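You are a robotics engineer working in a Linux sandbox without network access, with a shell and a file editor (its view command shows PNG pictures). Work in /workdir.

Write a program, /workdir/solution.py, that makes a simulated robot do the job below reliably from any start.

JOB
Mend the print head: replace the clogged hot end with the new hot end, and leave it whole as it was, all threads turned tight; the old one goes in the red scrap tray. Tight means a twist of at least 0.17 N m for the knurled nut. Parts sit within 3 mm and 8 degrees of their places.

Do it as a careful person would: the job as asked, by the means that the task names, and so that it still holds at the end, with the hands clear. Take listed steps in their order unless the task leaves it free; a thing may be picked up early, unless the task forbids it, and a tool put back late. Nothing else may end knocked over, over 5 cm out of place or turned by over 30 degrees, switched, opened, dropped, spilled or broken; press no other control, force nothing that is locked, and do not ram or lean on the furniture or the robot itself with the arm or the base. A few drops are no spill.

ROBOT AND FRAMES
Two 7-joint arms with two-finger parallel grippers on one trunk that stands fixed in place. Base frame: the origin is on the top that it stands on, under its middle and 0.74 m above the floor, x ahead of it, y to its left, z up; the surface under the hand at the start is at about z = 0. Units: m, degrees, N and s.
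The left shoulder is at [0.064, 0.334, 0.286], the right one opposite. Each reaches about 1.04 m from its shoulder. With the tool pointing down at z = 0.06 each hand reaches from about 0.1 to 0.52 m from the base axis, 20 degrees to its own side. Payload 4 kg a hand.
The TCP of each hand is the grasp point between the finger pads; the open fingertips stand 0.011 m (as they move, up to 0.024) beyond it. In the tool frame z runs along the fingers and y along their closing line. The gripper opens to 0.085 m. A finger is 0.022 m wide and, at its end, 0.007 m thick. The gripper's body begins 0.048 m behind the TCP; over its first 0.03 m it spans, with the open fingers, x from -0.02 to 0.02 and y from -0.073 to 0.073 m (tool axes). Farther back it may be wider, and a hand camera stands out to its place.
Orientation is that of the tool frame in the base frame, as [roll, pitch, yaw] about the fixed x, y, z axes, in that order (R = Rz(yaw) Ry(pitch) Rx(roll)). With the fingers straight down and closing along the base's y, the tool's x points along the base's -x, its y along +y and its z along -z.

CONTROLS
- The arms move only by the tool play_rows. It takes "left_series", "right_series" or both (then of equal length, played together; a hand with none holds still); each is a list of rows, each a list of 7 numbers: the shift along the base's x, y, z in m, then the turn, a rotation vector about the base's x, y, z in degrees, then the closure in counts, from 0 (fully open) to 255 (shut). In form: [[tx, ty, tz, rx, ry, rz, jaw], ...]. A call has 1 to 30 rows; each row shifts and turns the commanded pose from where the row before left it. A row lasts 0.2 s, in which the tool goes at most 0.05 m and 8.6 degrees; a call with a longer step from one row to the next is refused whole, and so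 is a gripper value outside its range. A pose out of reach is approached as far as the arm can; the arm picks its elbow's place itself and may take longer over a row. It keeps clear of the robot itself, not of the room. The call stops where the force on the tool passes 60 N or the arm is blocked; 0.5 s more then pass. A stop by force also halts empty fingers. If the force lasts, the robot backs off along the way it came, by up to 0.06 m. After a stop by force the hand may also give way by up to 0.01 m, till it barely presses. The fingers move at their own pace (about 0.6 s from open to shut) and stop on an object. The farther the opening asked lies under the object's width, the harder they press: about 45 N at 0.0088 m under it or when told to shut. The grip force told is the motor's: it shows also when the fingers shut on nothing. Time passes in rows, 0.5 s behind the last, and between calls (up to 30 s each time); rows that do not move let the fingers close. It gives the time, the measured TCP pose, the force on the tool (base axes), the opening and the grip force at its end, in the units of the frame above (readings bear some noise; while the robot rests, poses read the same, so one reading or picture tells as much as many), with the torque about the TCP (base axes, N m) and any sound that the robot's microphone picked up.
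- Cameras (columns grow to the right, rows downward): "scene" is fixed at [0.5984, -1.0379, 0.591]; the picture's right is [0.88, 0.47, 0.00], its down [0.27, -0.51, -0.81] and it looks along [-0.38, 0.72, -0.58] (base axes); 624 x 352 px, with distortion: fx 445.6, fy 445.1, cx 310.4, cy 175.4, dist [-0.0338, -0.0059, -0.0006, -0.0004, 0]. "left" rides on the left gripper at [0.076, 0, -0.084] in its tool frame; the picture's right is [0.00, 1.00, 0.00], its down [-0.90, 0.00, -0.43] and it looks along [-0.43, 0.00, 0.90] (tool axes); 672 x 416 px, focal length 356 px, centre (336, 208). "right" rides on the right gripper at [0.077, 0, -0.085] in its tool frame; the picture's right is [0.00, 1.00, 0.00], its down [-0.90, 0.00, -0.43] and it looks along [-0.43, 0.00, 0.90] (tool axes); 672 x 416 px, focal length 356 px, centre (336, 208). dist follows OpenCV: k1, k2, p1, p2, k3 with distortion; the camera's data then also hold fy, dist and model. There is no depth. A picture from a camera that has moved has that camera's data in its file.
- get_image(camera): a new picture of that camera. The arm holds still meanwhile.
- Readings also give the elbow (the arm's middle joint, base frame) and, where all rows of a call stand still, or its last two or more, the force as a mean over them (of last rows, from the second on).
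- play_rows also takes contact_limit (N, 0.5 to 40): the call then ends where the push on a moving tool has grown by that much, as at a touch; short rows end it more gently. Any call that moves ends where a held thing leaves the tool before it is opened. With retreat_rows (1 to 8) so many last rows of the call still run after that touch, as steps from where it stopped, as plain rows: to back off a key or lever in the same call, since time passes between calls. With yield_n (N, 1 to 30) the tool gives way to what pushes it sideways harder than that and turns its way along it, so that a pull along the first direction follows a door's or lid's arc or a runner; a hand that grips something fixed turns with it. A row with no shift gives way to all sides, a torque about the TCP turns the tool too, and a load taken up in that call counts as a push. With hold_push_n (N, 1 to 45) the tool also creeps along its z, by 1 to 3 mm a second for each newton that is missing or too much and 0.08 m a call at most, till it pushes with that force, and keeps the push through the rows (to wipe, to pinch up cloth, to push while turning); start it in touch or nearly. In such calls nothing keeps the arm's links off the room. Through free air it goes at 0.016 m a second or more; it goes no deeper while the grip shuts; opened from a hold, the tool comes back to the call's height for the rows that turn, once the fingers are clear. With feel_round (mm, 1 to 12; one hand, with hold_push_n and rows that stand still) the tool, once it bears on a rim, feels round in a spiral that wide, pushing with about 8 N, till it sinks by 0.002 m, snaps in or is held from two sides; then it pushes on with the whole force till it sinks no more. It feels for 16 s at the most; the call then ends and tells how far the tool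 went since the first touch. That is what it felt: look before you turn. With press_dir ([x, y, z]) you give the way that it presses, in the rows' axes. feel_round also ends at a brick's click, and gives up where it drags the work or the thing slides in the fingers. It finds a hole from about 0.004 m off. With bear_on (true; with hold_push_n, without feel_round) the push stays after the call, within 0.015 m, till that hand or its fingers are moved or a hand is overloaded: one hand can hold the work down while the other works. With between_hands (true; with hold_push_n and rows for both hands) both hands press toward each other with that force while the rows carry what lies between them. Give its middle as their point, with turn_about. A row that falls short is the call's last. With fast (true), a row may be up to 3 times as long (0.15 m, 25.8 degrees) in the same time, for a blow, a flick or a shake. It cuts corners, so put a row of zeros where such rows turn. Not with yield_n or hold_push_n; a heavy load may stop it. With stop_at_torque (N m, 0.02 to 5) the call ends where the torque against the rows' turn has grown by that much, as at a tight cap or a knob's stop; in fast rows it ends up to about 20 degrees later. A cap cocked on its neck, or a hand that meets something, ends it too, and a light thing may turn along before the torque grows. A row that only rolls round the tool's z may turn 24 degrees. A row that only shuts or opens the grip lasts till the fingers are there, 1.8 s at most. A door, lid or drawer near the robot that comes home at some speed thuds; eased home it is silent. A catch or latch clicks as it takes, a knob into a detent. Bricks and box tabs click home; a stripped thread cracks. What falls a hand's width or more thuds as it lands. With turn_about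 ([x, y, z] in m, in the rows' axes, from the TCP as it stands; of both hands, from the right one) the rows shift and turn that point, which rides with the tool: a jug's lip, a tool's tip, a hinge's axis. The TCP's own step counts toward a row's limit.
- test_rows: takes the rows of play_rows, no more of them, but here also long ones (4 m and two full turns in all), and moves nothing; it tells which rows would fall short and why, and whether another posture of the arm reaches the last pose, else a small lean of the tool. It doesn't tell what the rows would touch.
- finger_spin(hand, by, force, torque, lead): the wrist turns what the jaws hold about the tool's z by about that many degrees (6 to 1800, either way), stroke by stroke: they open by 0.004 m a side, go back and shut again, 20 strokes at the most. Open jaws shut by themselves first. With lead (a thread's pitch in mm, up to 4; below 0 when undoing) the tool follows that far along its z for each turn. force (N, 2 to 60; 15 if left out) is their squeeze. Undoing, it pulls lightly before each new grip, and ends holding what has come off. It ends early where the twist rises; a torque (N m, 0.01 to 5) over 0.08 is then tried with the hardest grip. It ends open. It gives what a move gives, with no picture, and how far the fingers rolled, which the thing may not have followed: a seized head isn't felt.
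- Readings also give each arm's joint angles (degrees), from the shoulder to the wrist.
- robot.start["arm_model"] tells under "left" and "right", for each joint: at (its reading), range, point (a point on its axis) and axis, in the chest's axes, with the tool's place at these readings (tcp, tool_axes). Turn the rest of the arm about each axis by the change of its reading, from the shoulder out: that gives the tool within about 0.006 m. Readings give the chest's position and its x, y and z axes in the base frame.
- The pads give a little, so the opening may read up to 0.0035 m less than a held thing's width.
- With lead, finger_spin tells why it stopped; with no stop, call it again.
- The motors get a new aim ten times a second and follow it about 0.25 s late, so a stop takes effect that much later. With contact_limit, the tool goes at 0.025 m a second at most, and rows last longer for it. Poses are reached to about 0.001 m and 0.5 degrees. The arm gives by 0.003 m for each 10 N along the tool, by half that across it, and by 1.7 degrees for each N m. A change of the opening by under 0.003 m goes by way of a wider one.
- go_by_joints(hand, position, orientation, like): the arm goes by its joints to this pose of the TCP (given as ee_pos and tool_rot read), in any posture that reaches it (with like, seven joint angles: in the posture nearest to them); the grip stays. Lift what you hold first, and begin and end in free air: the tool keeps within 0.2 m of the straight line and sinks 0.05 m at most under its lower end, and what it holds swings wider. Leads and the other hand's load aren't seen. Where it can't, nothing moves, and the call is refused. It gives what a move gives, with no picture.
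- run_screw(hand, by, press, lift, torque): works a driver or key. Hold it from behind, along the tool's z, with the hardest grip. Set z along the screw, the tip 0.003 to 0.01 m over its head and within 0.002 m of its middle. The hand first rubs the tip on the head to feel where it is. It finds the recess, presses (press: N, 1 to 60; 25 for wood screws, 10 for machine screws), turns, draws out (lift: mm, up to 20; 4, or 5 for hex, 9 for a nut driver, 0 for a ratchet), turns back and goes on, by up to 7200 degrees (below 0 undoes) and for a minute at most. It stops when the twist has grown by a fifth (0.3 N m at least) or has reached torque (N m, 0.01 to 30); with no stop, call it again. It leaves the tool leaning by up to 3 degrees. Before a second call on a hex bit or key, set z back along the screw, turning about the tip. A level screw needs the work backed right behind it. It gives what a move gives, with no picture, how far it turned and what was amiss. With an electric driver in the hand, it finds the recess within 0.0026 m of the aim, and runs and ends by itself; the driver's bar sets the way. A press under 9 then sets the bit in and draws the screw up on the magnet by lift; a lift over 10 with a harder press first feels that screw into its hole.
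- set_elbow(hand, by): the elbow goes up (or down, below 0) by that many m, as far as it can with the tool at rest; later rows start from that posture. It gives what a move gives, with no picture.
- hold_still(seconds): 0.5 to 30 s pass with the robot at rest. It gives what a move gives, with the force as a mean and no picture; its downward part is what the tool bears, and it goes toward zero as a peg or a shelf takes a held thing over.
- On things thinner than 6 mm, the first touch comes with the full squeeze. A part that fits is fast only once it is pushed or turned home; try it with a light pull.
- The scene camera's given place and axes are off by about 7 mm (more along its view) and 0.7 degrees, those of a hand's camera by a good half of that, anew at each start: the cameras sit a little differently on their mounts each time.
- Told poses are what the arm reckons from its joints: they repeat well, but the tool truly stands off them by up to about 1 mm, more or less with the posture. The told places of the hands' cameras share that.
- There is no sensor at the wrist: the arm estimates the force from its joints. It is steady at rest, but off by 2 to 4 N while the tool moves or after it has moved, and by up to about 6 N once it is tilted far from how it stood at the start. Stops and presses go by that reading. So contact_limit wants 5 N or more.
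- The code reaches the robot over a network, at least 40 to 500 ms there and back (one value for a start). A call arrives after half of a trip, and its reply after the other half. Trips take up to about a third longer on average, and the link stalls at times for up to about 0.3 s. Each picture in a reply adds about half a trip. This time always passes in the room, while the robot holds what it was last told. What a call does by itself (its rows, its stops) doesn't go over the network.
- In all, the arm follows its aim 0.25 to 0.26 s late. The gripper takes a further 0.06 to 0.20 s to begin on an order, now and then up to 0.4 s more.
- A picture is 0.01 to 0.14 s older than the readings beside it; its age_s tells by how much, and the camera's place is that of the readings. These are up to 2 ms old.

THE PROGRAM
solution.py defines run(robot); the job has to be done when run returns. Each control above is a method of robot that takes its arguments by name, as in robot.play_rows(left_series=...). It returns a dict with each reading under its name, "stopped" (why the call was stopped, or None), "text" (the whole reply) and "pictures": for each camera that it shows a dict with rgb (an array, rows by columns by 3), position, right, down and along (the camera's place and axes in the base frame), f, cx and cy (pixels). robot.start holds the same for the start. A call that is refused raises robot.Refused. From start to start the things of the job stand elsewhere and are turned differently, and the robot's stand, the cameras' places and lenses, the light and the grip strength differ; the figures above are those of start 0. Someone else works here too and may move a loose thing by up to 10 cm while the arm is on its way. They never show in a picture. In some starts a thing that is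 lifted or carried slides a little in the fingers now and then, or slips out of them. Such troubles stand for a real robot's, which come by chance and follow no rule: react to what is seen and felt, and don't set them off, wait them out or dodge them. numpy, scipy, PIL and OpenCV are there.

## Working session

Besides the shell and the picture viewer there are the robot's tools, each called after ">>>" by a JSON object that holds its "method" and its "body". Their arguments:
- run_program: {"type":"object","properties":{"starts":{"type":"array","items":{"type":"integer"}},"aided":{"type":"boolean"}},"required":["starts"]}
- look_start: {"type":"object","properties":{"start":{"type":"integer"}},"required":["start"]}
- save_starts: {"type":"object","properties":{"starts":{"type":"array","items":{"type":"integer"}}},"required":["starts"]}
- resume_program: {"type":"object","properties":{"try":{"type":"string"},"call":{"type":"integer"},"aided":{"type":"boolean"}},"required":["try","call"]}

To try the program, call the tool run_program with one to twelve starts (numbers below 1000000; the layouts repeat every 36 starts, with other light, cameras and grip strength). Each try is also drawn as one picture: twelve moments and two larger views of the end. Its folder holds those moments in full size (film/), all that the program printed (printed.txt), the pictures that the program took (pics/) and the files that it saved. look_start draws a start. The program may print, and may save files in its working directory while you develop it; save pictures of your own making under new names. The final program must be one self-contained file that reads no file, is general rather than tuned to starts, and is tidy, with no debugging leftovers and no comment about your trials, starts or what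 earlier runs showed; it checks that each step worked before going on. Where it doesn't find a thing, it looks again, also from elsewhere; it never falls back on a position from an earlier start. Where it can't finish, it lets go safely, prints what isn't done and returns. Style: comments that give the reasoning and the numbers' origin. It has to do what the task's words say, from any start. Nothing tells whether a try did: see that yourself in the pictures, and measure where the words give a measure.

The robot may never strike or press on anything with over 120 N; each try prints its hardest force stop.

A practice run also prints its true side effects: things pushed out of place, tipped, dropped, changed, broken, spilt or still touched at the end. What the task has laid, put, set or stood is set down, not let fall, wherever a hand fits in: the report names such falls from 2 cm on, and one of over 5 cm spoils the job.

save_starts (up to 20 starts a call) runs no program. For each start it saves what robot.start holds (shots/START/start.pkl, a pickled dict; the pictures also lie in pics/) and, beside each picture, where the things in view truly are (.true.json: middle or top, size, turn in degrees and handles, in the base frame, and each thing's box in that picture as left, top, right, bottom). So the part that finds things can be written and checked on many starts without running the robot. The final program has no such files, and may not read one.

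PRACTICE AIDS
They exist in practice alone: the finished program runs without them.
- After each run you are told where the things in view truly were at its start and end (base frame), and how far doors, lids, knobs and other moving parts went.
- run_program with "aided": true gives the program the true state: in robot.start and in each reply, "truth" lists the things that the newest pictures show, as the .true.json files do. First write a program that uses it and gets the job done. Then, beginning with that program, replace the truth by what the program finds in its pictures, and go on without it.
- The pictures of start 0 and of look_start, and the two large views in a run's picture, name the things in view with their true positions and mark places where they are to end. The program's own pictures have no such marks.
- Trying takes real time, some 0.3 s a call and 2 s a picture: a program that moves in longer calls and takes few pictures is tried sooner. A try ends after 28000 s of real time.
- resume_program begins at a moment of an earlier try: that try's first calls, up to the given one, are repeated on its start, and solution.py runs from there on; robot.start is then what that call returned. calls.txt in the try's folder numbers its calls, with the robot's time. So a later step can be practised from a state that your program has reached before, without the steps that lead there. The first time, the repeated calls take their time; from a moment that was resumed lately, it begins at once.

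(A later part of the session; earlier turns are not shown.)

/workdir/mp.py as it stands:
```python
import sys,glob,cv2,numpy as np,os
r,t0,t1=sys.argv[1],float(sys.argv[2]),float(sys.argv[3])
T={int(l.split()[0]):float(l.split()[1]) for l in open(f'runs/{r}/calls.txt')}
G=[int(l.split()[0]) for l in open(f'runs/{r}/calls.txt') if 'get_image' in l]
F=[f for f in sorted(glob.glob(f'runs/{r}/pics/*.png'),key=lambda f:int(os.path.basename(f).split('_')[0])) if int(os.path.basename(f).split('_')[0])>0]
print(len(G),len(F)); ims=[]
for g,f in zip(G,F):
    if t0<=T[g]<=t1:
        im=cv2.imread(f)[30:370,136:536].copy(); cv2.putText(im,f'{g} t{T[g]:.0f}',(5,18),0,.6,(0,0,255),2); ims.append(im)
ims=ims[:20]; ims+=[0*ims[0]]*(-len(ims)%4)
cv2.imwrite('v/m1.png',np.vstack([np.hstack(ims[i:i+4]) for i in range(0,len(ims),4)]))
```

View /workdir/v/m1.png

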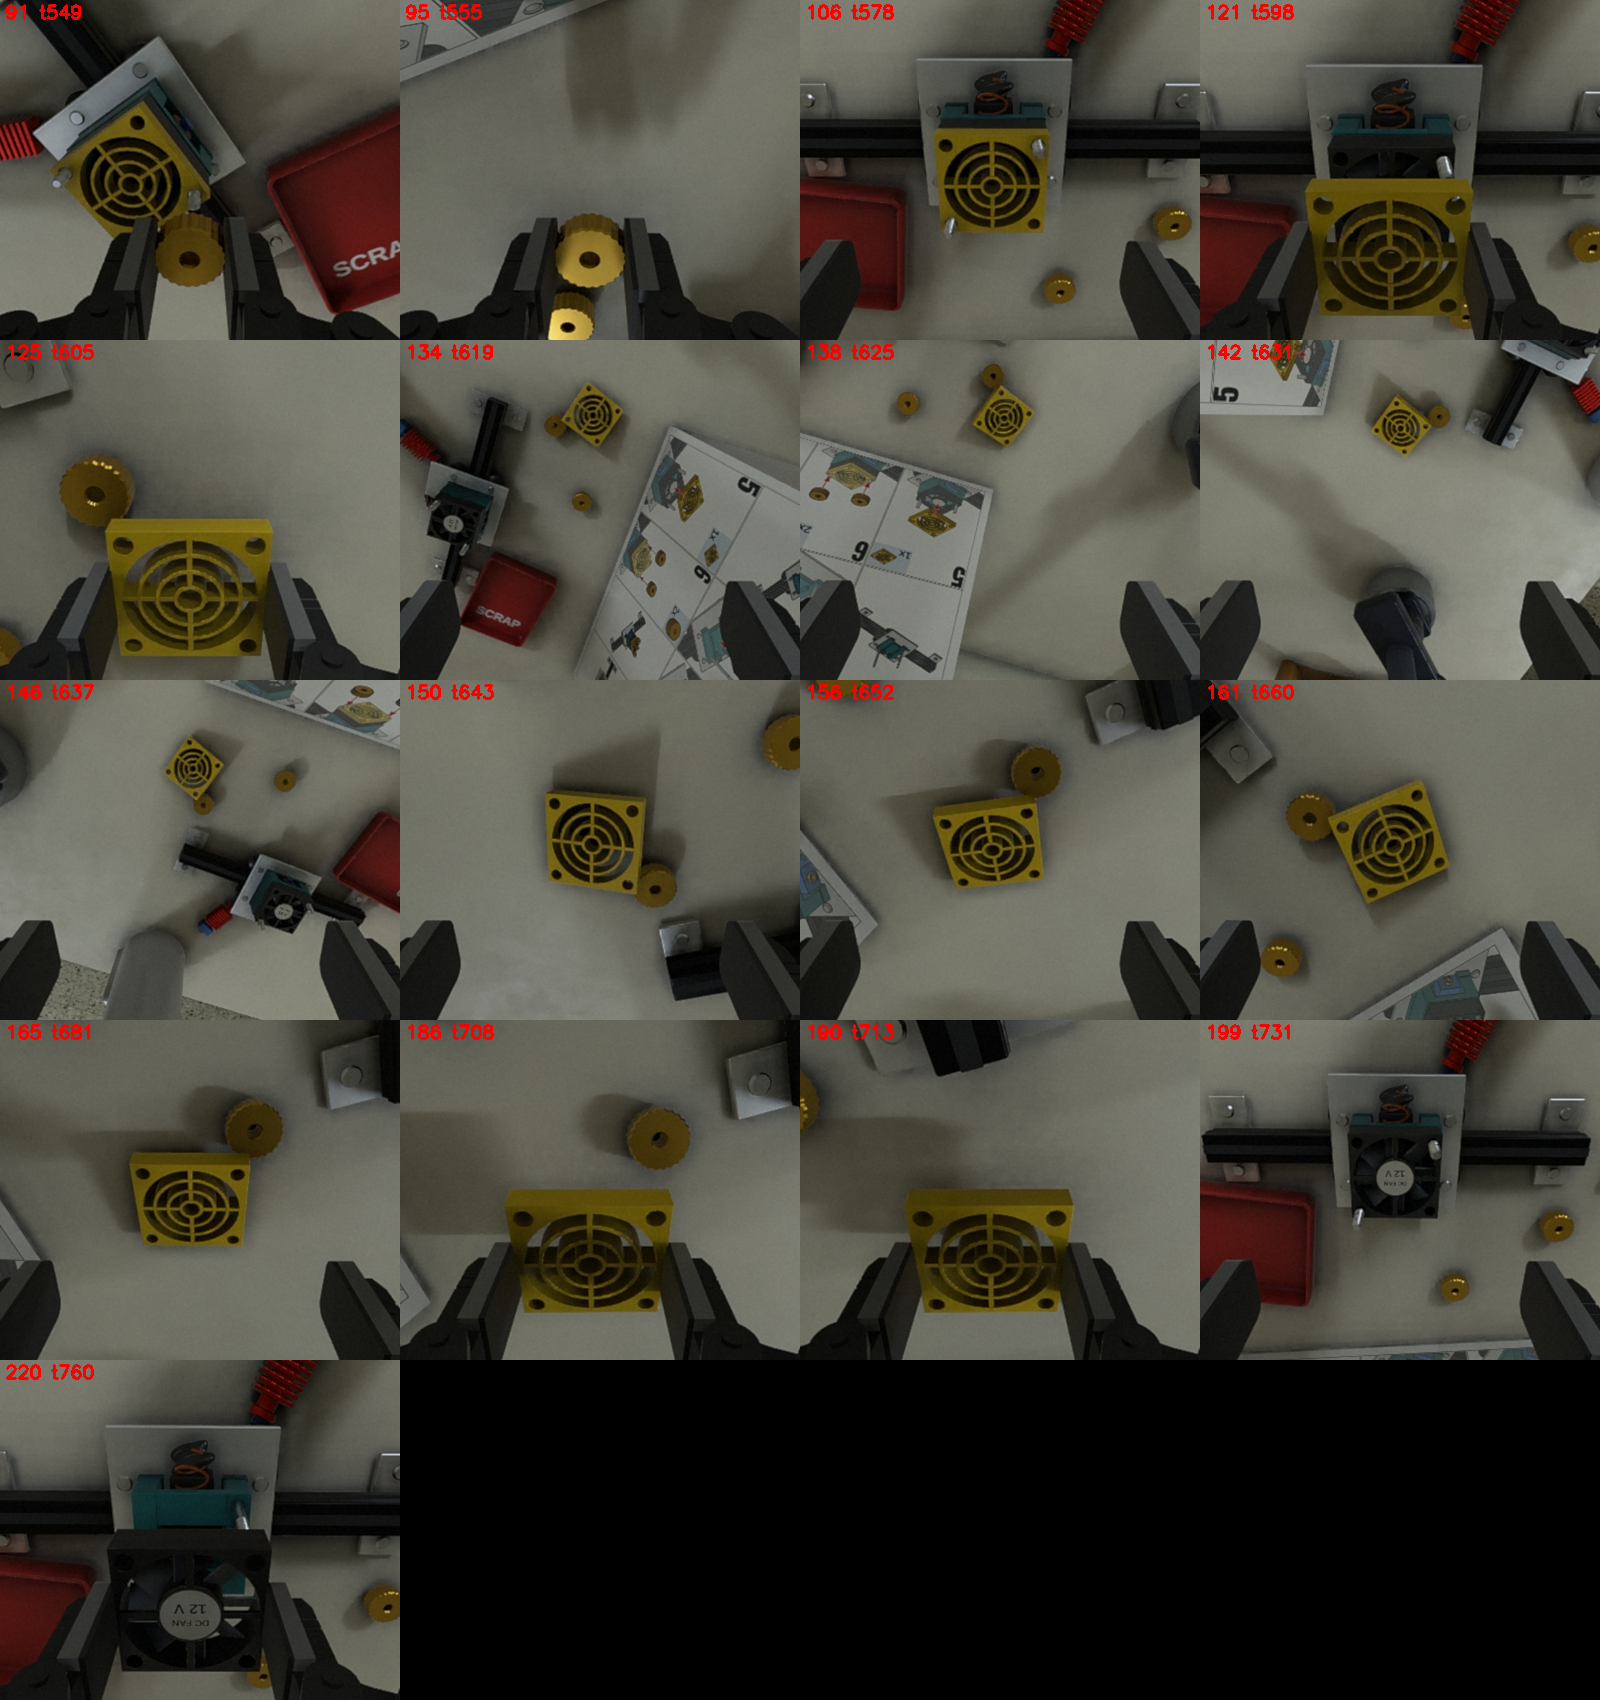

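View /workdir/v/end037.png

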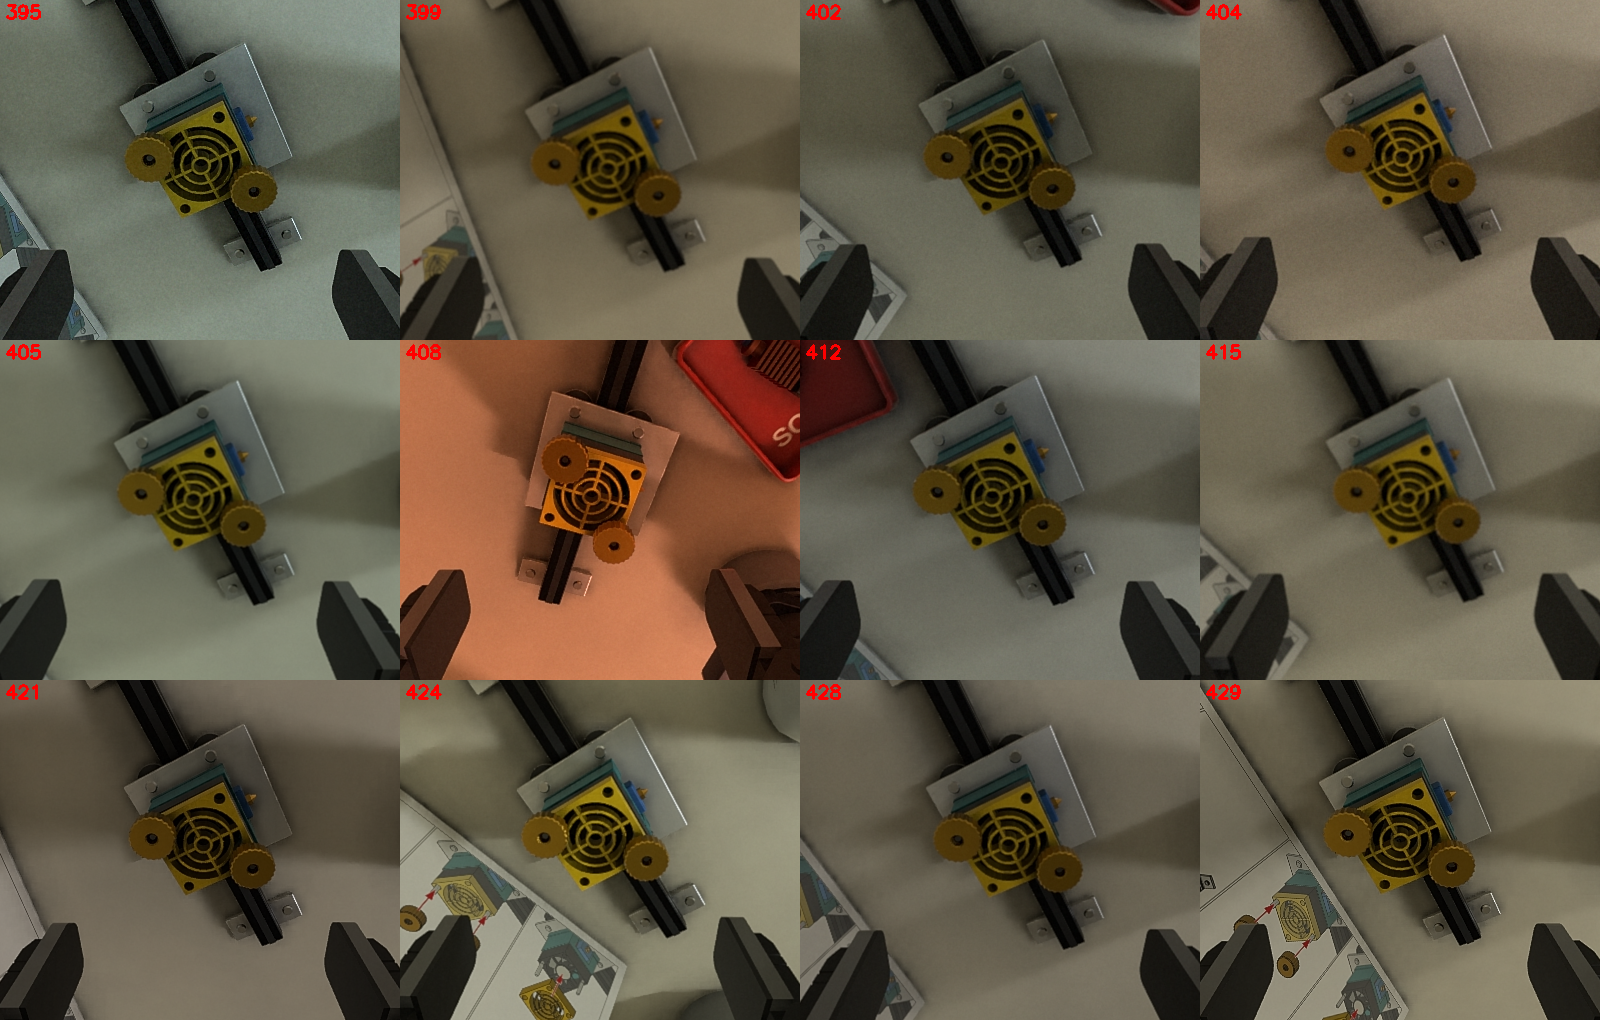

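>>> {"method": "run_program", "body": {"starts": [36000,36001,36002,36004,36005,36007,36010,36011,36013,36014,36015,36017]}}

```text
start 36000: the program ran to its end; ended at 1787 s after 644 calls; force stops 0; side effects: none; picture: runs/038_start36000/film.png
truly, at the start (base frame, m): hot end middle [0.211, -0.404, 0.008], turned -124.0 degrees; hot end clamp middle [0.262, -0.279, 0.047], turned -45.0 degrees; head fan middle [0.262, -0.279, 0.065], turned -45.0 degrees; fan guard middle [0.262, -0.279, 0.077], turned -45.0 degrees; knurled nut middle [0.29, -0.279, 0.089], turned -45.0 degrees; clogged hot end middle [0.256, -0.284, 0.044], turned -45.0 degrees; red scrap tray top [0.495, -0.512, 0.004], turned -45.0 degrees; print head leaflet middle [0.479, -0.128, 0.133], turned -38.0 degrees; scrap tray middle [0.495, -0.512, 0.011], turned -45.0 degrees
truly, at the end (base frame, m): hot end middle [0.259, -0.282, 0.044], turned -45.0 degrees; hot end clamp middle [0.262, -0.279, 0.047], turned -45.0 degrees; head fan middle [0.261, -0.279, 0.065], turned -45.0 degrees; fan guard middle [0.262, -0.279, 0.077], turned -45.0 degrees; knurled nut middle [0.29, -0.279, 0.089], turned 26.0 degrees; knurled nut middle [0.233, -0.279, 0.089], turned -125.0 degrees; clogged hot end middle [0.497, -0.514, 0.012], turned -31.0 degrees; red scrap tray top [0.495, -0.512, 0.004], turned -45.0 degrees; print head leaflet middle [0.479, -0.128, 0.133], turned -38.0 degrees
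The print head is mended and the clogged hot end is in the scrap tray.

start 36001: the program ran to its end; ended at 1550 s after 552 calls; force stops 0; side effects: none; picture: runs/038_start36001/film.png
truly, at the start (base frame, m): hot end middle [0.336, -0.237, 0.008], turned -99.0 degrees; hot end clamp middle [0.262, -0.279, 0.047], turned -45.0 degrees; head fan middle [0.262, -0.279, 0.065], turned -45.0 degrees; fan guard middle [0.262, -0.279, 0.077], turned -45.0 degrees; knurled nut middle [0.29, -0.279, 0.089], turned -45.0 degrees; knurled nut middle [0.233, -0.279, 0.089], turned -45.0 degrees; clogged hot end middle [0.256, -0.284, 0.044], turned -45.0 degrees; red scrap tray top [0.495, -0.512, 0.004], turned -45.0 degrees; print head leaflet middle [0.544, -0.167, 0.133], turned -34.0 degrees; scrap tray middle [0.495, -0.512, 0.011], turned -45.0 degrees
truly, at the end (base frame, m): hot end middle [0.259, -0.281, 0.044], turned -45.0 degrees; hot end clamp middle [0.261, -0.28, 0.047], turned -45.0 degrees; head fan middle [0.261, -0.279, 0.065], turned -45.0 degrees; fan guard middle [0.261, -0.28, 0.077], turned -45.0 degrees; knurled nut middle [0.29, -0.279, 0.089], turned -143.0 degrees; knurled nut middle [0.233, -0.279, 0.089], turned -121.0 degrees; clogged hot end middle [0.497, -0.514, 0.012], turned -45.0 degrees; red scrap tray top [0.495, -0.512, 0.004], turned -45.0 degrees; print head leaflet middle [0.544, -0.167, 0.133], turned -34.0 degrees
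The print head is mended and the clogged hot end is in the scrap tray.

start 36002: the program ran to its end; ended at 1751 s after 675 calls; force stops 0; side effects: none; picture: runs/038_start36002/film.png
truly, at the start (base frame, m): hot end middle [0.433, -0.424, 0.008], turned 162.0 degrees; hot end clamp middle [0.262, -0.279, 0.047], turned -45.0 degrees; head fan middle [0.262, -0.279, 0.065], turned -45.0 degrees; fan guard middle [0.262, -0.279, 0.077], turned -45.0 degrees; knurled nut middle [0.29, -0.279, 0.089], turned -45.0 degrees; knurled nut middle [0.233, -0.279, 0.089], turned -45.0 degrees; clogged hot end middle [0.256, -0.284, 0.044], turned -45.0 degrees; red scrap tray top [0.277, -0.469, 0.004], turned 125.0 degrees; print head leaflet middle [0.369, -0.065, 0.133], turned -52.0 degrees; scrap tray middle [0.277, -0.469, 0.011], turned 125.0 degrees
truly, at the end (base frame, m): hot end middle [0.259, -0.281, 0.044], turned -45.0 degrees; hot end clamp middle [0.262, -0.279, 0.047], turned -45.0 degrees; head fan middle [0.262, -0.279, 0.065], turned -45.0 degrees; fan guard middle [0.262, -0.279, 0.077], turned -45.0 degrees; knurled nut middle [0.29, -0.279, 0.089], turned -130.0 degrees; knurled nut middle [0.233, -0.279, 0.089], turned -123.0 degrees; clogged hot end middle [0.28, -0.471, 0.012], turned -55.0 degrees; red scrap tray top [0.277, -0.469, 0.004], turned 125.0 degrees; print head leaflet middle [0.369, -0.065, 0.133], turned -52.0 degrees; scrap tray middle [0.277, -0.469, 0.011], turned 125.0 degrees
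Trouble: the new hot end was missed by the fingers.
The print head is mended and the clogged hot end is in the scrap tray.

start 36004: the program ran to its end; ended at 1826 s after 671 calls; force stops 0; side effects: none; picture: runs/038_start36004/film.png
truly, at the start (base frame, m): hot end clamp middle [0.191, -0.208, 0.047], turned -45.0 degrees; head fan middle [0.191, -0.208, 0.065], turned -45.0 degrees; fan guard middle [0.191, -0.208, 0.077], turned -45.0 degrees; knurled nut middle [0.219, -0.208, 0.089], turned -45.0 degrees; knurled nut middle [0.163, -0.208, 0.089], turned -45.0 degrees; clogged hot end middle [0.185, -0.214, 0.044], turned -45.0 degrees; red scrap tray top [0.424, -0.441, 0.004], turned -45.0 degrees; scrap tray middle [0.424, -0.441, 0.011], turned -45.0 degrees; print head leaflet middle [0.472, -0.109, 0.133], turned -35.0 degrees
truly, at the end (base frame, m): hot end middle [0.187, -0.211, 0.044], turned -45.0 degrees; hot end clamp middle [0.191, -0.208, 0.047], turned -45.0 degrees; head fan middle [0.191, -0.207, 0.065], turned -45.0 degrees; fan guard middle [0.191, -0.208, 0.077], turned -45.0 degrees; knurled nut middle [0.219, -0.208, 0.089], turned -121.0 degrees; knurled nut middle [0.163, -0.208, 0.089], turned -119.0 degrees; clogged hot end middle [0.425, -0.441, 0.012], turned -45.0 degrees; red scrap tray top [0.424, -0.441, 0.004], turned -45.0 degrees; print head leaflet middle [0.472, -0.109, 0.133], turned -35.0 degrees; scrap tray middle [0.424, -0.441, 0.011], turned -45.0 degrees
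Trouble: the fan guard slipped out of the left hand.
The print head is mended and the clogged hot end is in the scrap tray.

start 36005: the program ran to its end; ended at 1834 s after 638 calls; force stops 0; side effects: none; picture: runs/038_start36005/film.png
truly, at the start (base frame, m): hot end middle [0.373, -0.294, 0.008], turned 106.0 degrees; hot end clamp middle [0.262, -0.279, 0.047], turned -45.0 degrees; head fan middle [0.262, -0.279, 0.065], turned -45.0 degrees; fan guard middle [0.262, -0.279, 0.077], turned -45.0 degrees; knurled nut middle [0.29, -0.279, 0.089], turned -45.0 degrees; knurled nut middle [0.233, -0.279, 0.089], turned -45.0 degrees; clogged hot end middle [0.256, -0.284, 0.044], turned -45.0 degrees; red scrap tray top [0.495, -0.512, 0.004], turned -45.0 degrees; scrap tray middle [0.495, -0.512, 0.011], turned -45.0 degrees; print head leaflet middle [0.494, -0.103, 0.133], turned -32.0 degrees
truly, at the end (base frame, m): hot end middle [0.259, -0.281, 0.044], turned -45.0 degrees; hot end clamp middle [0.262, -0.279, 0.047], turned -45.0 degrees; head fan middle [0.262, -0.28, 0.065], turned -45.0 degrees; fan guard middle [0.262, -0.279, 0.077], turned -45.0 degrees; knurled nut middle [0.29, -0.279, 0.089], turned 35.0 degrees; knurled nut middle [0.233, -0.279, 0.089], turned -128.0 degrees; clogged hot end middle [0.498, -0.513, 0.012], turned -45.0 degrees; red scrap tray top [0.495, -0.512, 0.004], turned -45.0 degrees; print head leaflet middle [0.494, -0.103, 0.133], turned -32.0 degrees
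Trouble: the second nut slipped out of the left hand.
The print head is mended and the clogged hot end is in the scrap tray.

start 36007: the program ran to its end; ended at 2133 s after 918 calls; force stops 0; side effects: none; picture: runs/038_start36007/film.png
truly, at the start (base frame, m): hot end middle [0.291, -0.446, 0.008], turned -62.0 degrees; hot end clamp middle [0.262, -0.279, 0.047], turned -45.0 degrees; head fan middle [0.262, -0.279, 0.065], turned -45.0 degrees; fan guard middle [0.262, -0.279, 0.077], turned -45.0 degrees; knurled nut middle [0.29, -0.279, 0.089], turned -45.0 degrees; knurled nut middle [0.233, -0.279, 0.089], turned -45.0 degrees; clogged hot end middle [0.256, -0.284, 0.044], turned -45.0 degrees; red scrap tray top [0.444, -0.539, 0.004], turned -7.0 degrees; scrap tray middle [0.444, -0.539, 0.011], turned -7.0 degrees; print head leaflet middle [0.444, -0.141, 0.133], turned -61.0 degrees
truly, at the end (base frame, m): hot end middle [0.259, -0.281, 0.044], turned -45.0 degrees; hot end clamp middle [0.262, -0.28, 0.047], turned -45.0 degrees; head fan middle [0.262, -0.279, 0.065], turned -45.0 degrees; fan guard middle [0.262, -0.279, 0.077], turned -46.0 degrees; knurled nut middle [0.29, -0.279, 0.089], turned 25.0 degrees; knurled nut middle [0.233, -0.279, 0.089], turned -129.0 degrees; clogged hot end middle [0.445, -0.542, 0.012], turned -7.0 degrees; red scrap tray top [0.444, -0.539, 0.004], turned -7.0 degrees; print head leaflet middle [0.444, -0.141, 0.133], turned -61.0 degrees
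Trouble: the fan slipped out of the left hand.
Trouble: the new hot end is not where it was.
Trouble: the second nut slipped out of the left hand.
Trouble: the second nut was missed by the fingers.
The print head is mended and the clogged hot end is in the scrap tray.

start 36010: the program ran to its end; ended at 1600 s after 541 calls; force stops 0; side effects: none; picture: runs/038_start36010/film.png
truly, at the start (base frame, m): hot end middle [0.267, -0.178, 0.008], turned 160.0 degrees; hot end clamp middle [0.262, -0.279, 0.047], turned -45.0 degrees; head fan middle [0.262, -0.279, 0.065], turned -45.0 degrees; fan guard middle [0.262, -0.279, 0.077], turned -45.0 degrees; knurled nut middle [0.29, -0.279, 0.089], turned -45.0 degrees; knurled nut middle [0.233, -0.279, 0.089], turned -45.0 degrees; clogged hot end middle [0.256, -0.284, 0.044], turned -45.0 degrees; red scrap tray top [0.392, -0.277, 0.004], turned -134.0 degrees; print head leaflet middle [0.529, -0.143, 0.133], turned -46.0 degrees; scrap tray middle [0.392, -0.277, 0.011], turned -134.0 degrees
truly, at the end (base frame, m): hot end middle [0.259, -0.282, 0.044], turned -45.0 degrees; hot end clamp middle [0.262, -0.28, 0.047], turned -45.0 degrees; head fan middle [0.262, -0.278, 0.065], turned -45.0 degrees; fan guard middle [0.261, -0.279, 0.077], turned -45.0 degrees; knurled nut middle [0.29, -0.279, 0.089], turned 39.0 degrees; knurled nut middle [0.233, -0.279, 0.089], turned -122.0 degrees; clogged hot end middle [0.382, -0.269, 0.012], turned 2.0 degrees; red scrap tray top [0.392, -0.277, 0.004], turned -134.0 degrees; print head leaflet middle [0.529, -0.143, 0.133], turned -46.0 degrees
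The print head is mended and the clogged hot end is in the scrap tray.

start 36011: the program ran to its end; ended at 1697 s after 591 calls; force stops 0; side effects: none; picture: runs/038_start36011/film.png
truly, at the start (base frame, m): hot end middle [0.361, -0.243, 0.008], turned 57.0 degrees; hot end clamp middle [0.262, -0.279, 0.047], turned -45.0 degrees; head fan middle [0.262, -0.279, 0.065], turned -45.0 degrees; fan guard middle [0.262, -0.279, 0.077], turned -45.0 degrees; knurled nut middle [0.29, -0.279, 0.089], turned -45.0 degrees; knurled nut middle [0.233, -0.279, 0.089], turned -45.0 degrees; clogged hot end middle [0.256, -0.284, 0.044], turned -45.0 degrees; red scrap tray top [0.495, -0.512, 0.004], turned -45.0 degrees; print head leaflet middle [0.372, -0.013, 0.133], turned -34.0 degrees; scrap tray middle [0.495, -0.512, 0.011], turned -45.0 degrees
truly, at the end (base frame, m): hot end middle [0.259, -0.282, 0.044], turned -45.0 degrees; hot end clamp middle [0.261, -0.279, 0.047], turned -45.0 degrees; head fan middle [0.261, -0.279, 0.065], turned -45.0 degrees; fan guard middle [0.261, -0.279, 0.077], turned -45.0 degrees; knurled nut middle [0.29, -0.279, 0.089], turned 31.0 degrees; knurled nut middle [0.233, -0.279, 0.089], turned -115.0 degrees; clogged hot end middle [0.494, -0.514, 0.012], turned -45.0 degrees; red scrap tray top [0.495, -0.512, 0.004], turned -45.0 degrees; print head leaflet middle [0.372, -0.013, 0.133], turned -34.0 degrees
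The print head is mended and the clogged hot end is in the scrap tray.

start 36013: the program ran to its end; ended at 1786 s after 704 calls; force stops 0; side effects: none; picture: runs/038_start36013/film.png
truly, at the start (base frame, m): hot end middle [0.337, -0.516, 0.008], turned 12.0 degrees; hot end clamp middle [0.262, -0.279, 0.047], turned -45.0 degrees; head fan middle [0.262, -0.279, 0.065], turned -45.0 degrees; fan guard middle [0.262, -0.279, 0.077], turned -45.0 degrees; knurled nut middle [0.29, -0.279, 0.089], turned -45.0 degrees; knurled nut middle [0.233, -0.279, 0.089], turned -45.0 degrees; clogged hot end middle [0.256, -0.284, 0.044], turned -45.0 degrees; red scrap tray top [0.453, -0.375, 0.004], turned -99.0 degrees; scrap tray middle [0.453, -0.375, 0.011], turned -99.0 degrees; print head leaflet middle [0.532, -0.133, 0.133], turned -40.0 degrees
truly, at the end (base frame, m): hot end middle [0.259, -0.282, 0.044], turned -45.0 degrees; hot end clamp middle [0.261, -0.278, 0.047], turned -45.0 degrees; head fan middle [0.261, -0.279, 0.065], turned -45.0 degrees; fan guard middle [0.261, -0.279, 0.077], turned -45.0 degrees; knurled nut middle [0.29, -0.279, 0.089], turned 27.0 degrees; knurled nut middle [0.233, -0.279, 0.089], turned -114.0 degrees; clogged hot end middle [0.454, -0.375, 0.012], turned 65.0 degrees; red scrap tray top [0.453, -0.375, 0.004], turned -99.0 degrees; print head leaflet middle [0.532, -0.133, 0.133], turned -40.0 degrees
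Trouble: the new hot end is not where it was.
The print head is mended and the clogged hot end is in the scrap tray.

start 36014: the program ran to its end; ended at 1757 s after 669 calls; force stops 0; side effects: none; picture: runs/038_start36014/film.png
truly, at the start (base frame, m): hot end middle [0.437, -0.451, 0.008], turned -172.0 degrees; hot end clamp middle [0.262, -0.279, 0.047], turned -45.0 degrees; head fan middle [0.262, -0.279, 0.065], turned -45.0 degrees; fan guard middle [0.262, -0.279, 0.077], turned -45.0 degrees; knurled nut middle [0.29, -0.279, 0.089], turned -45.0 degrees; knurled nut middle [0.233, -0.279, 0.089], turned -45.0 degrees; clogged hot end middle [0.256, -0.284, 0.044], turned -45.0 degrees; red scrap tray top [0.301, -0.519, 0.004], turned 77.0 degrees; print head leaflet middle [0.338, -0.081, 0.133], turned -44.0 degrees; scrap tray middle [0.301, -0.519, 0.011], turned 77.0 degrees
truly, at the end (base frame, m): hot end middle [0.259, -0.282, 0.044], turned -45.0 degrees; hot end clamp middle [0.262, -0.28, 0.047], turned -45.0 degrees; head fan middle [0.262, -0.279, 0.065], turned -45.0 degrees; fan guard middle [0.262, -0.279, 0.077], turned -45.0 degrees; knurled nut middle [0.29, -0.279, 0.089], turned -143.0 degrees; knurled nut middle [0.233, -0.279, 0.089], turned -120.0 degrees; clogged hot end middle [0.304, -0.518, 0.012], turned -103.0 degrees; red scrap tray top [0.301, -0.519, 0.004], turned 77.0 degrees; print head leaflet middle [0.338, -0.081, 0.133], turned -44.0 degrees; scrap tray middle [0.301, -0.519, 0.011], turned 77.0 degrees
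Trouble: the new hot end is not where it was.
The print head is mended and the clogged hot end is in the scrap tray.

start 36015: the program ran to its end; ended at 1628 s after 649 calls; force stops 0; side effects: none; picture: runs/038_start36015/film.png
truly, at the start (base frame, m): hot end middle [0.339, -0.262, 0.008], turned -39.0 degrees; hot end clamp middle [0.262, -0.279, 0.047], turned -45.0 degrees; head fan middle [0.262, -0.279, 0.065], turned -45.0 degrees; fan guard middle [0.262, -0.279, 0.077], turned -45.0 degrees; knurled nut middle [0.29, -0.279, 0.089], turned -45.0 degrees; knurled nut middle [0.233, -0.279, 0.089], turned -45.0 degrees; clogged hot end middle [0.256, -0.284, 0.044], turned -45.0 degrees; red scrap tray top [0.269, -0.442, 0.004], turned -46.0 degrees; print head leaflet middle [0.476, -0.108, 0.133], turned -43.0 degrees; scrap tray middle [0.269, -0.442, 0.011], turned -46.0 degrees
truly, at the end (base frame, m): hot end middle [0.259, -0.282, 0.044], turned -45.0 degrees; hot end clamp middle [0.261, -0.279, 0.047], turned -45.0 degrees; head fan middle [0.262, -0.278, 0.065], turned -45.0 degrees; fan guard middle [0.261, -0.279, 0.077], turned -45.0 degrees; knurled nut middle [0.29, -0.279, 0.089], turned 34.0 degrees; knurled nut middle [0.233, -0.279, 0.089], turned -122.0 degrees; clogged hot end middle [0.272, -0.443, 0.012], turned 104.0 degrees; red scrap tray top [0.269, -0.442, 0.004], turned -46.0 degrees; print head leaflet middle [0.476, -0.108, 0.133], turned -43.0 degrees; scrap tray middle [0.269, -0.442, 0.011], turned -46.0 degrees
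Trouble: the fan came to stand on something.
The print head is mended and the clogged hot end is in the scrap tray.

start 36017: the program ran to its end; ended at 1569 s after 603 calls; force stops 0; side effects: none; picture: runs/038_start36017/film.png
truly, at the start (base frame, m): hot end middle [0.234, -0.439, 0.008], turned -69.0 degrees; hot end clamp middle [0.262, -0.279, 0.047], turned -45.0 degrees; head fan middle [0.262, -0.279, 0.065], turned -45.0 degrees; fan guard middle [0.262, -0.279, 0.077], turned -45.0 degrees; knurled nut middle [0.29, -0.279, 0.089], turned -45.0 degrees; knurled nut middle [0.233, -0.279, 0.089], turned -45.0 degrees; clogged hot end middle [0.256, -0.284, 0.044], turned -45.0 degrees; red scrap tray top [0.417, -0.551, 0.004], turned 134.0 degrees; scrap tray middle [0.417, -0.551, 0.011], turned 134.0 degrees; print head leaflet middle [0.489, -0.15, 0.133], turned -43.0 degrees
truly, at the end (base frame, m): hot end middle [0.259, -0.282, 0.044], turned -45.0 degrees; hot end clamp middle [0.262, -0.279, 0.047], turned -45.0 degrees; head fan middle [0.262, -0.279, 0.065], turned -45.0 degrees; fan guard middle [0.262, -0.28, 0.077], turned -45.0 degrees; knurled nut middle [0.29, -0.279, 0.089], turned -148.0 degrees; knurled nut middle [0.233, -0.279, 0.089], turned -119.0 degrees; clogged hot end middle [0.418, -0.553, 0.012], turned -32.0 degrees; red scrap tray top [0.417, -0.551, 0.004], turned 134.0 degrees; print head leaflet middle [0.489, -0.15, 0.133], turned -43.0 degrees
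The print head is mended and the clogged hot end is in the scrap tray.
```

```bash
cd /workdir && python3 mp.py 038_start36015 560 760
```

```text
66 66
```

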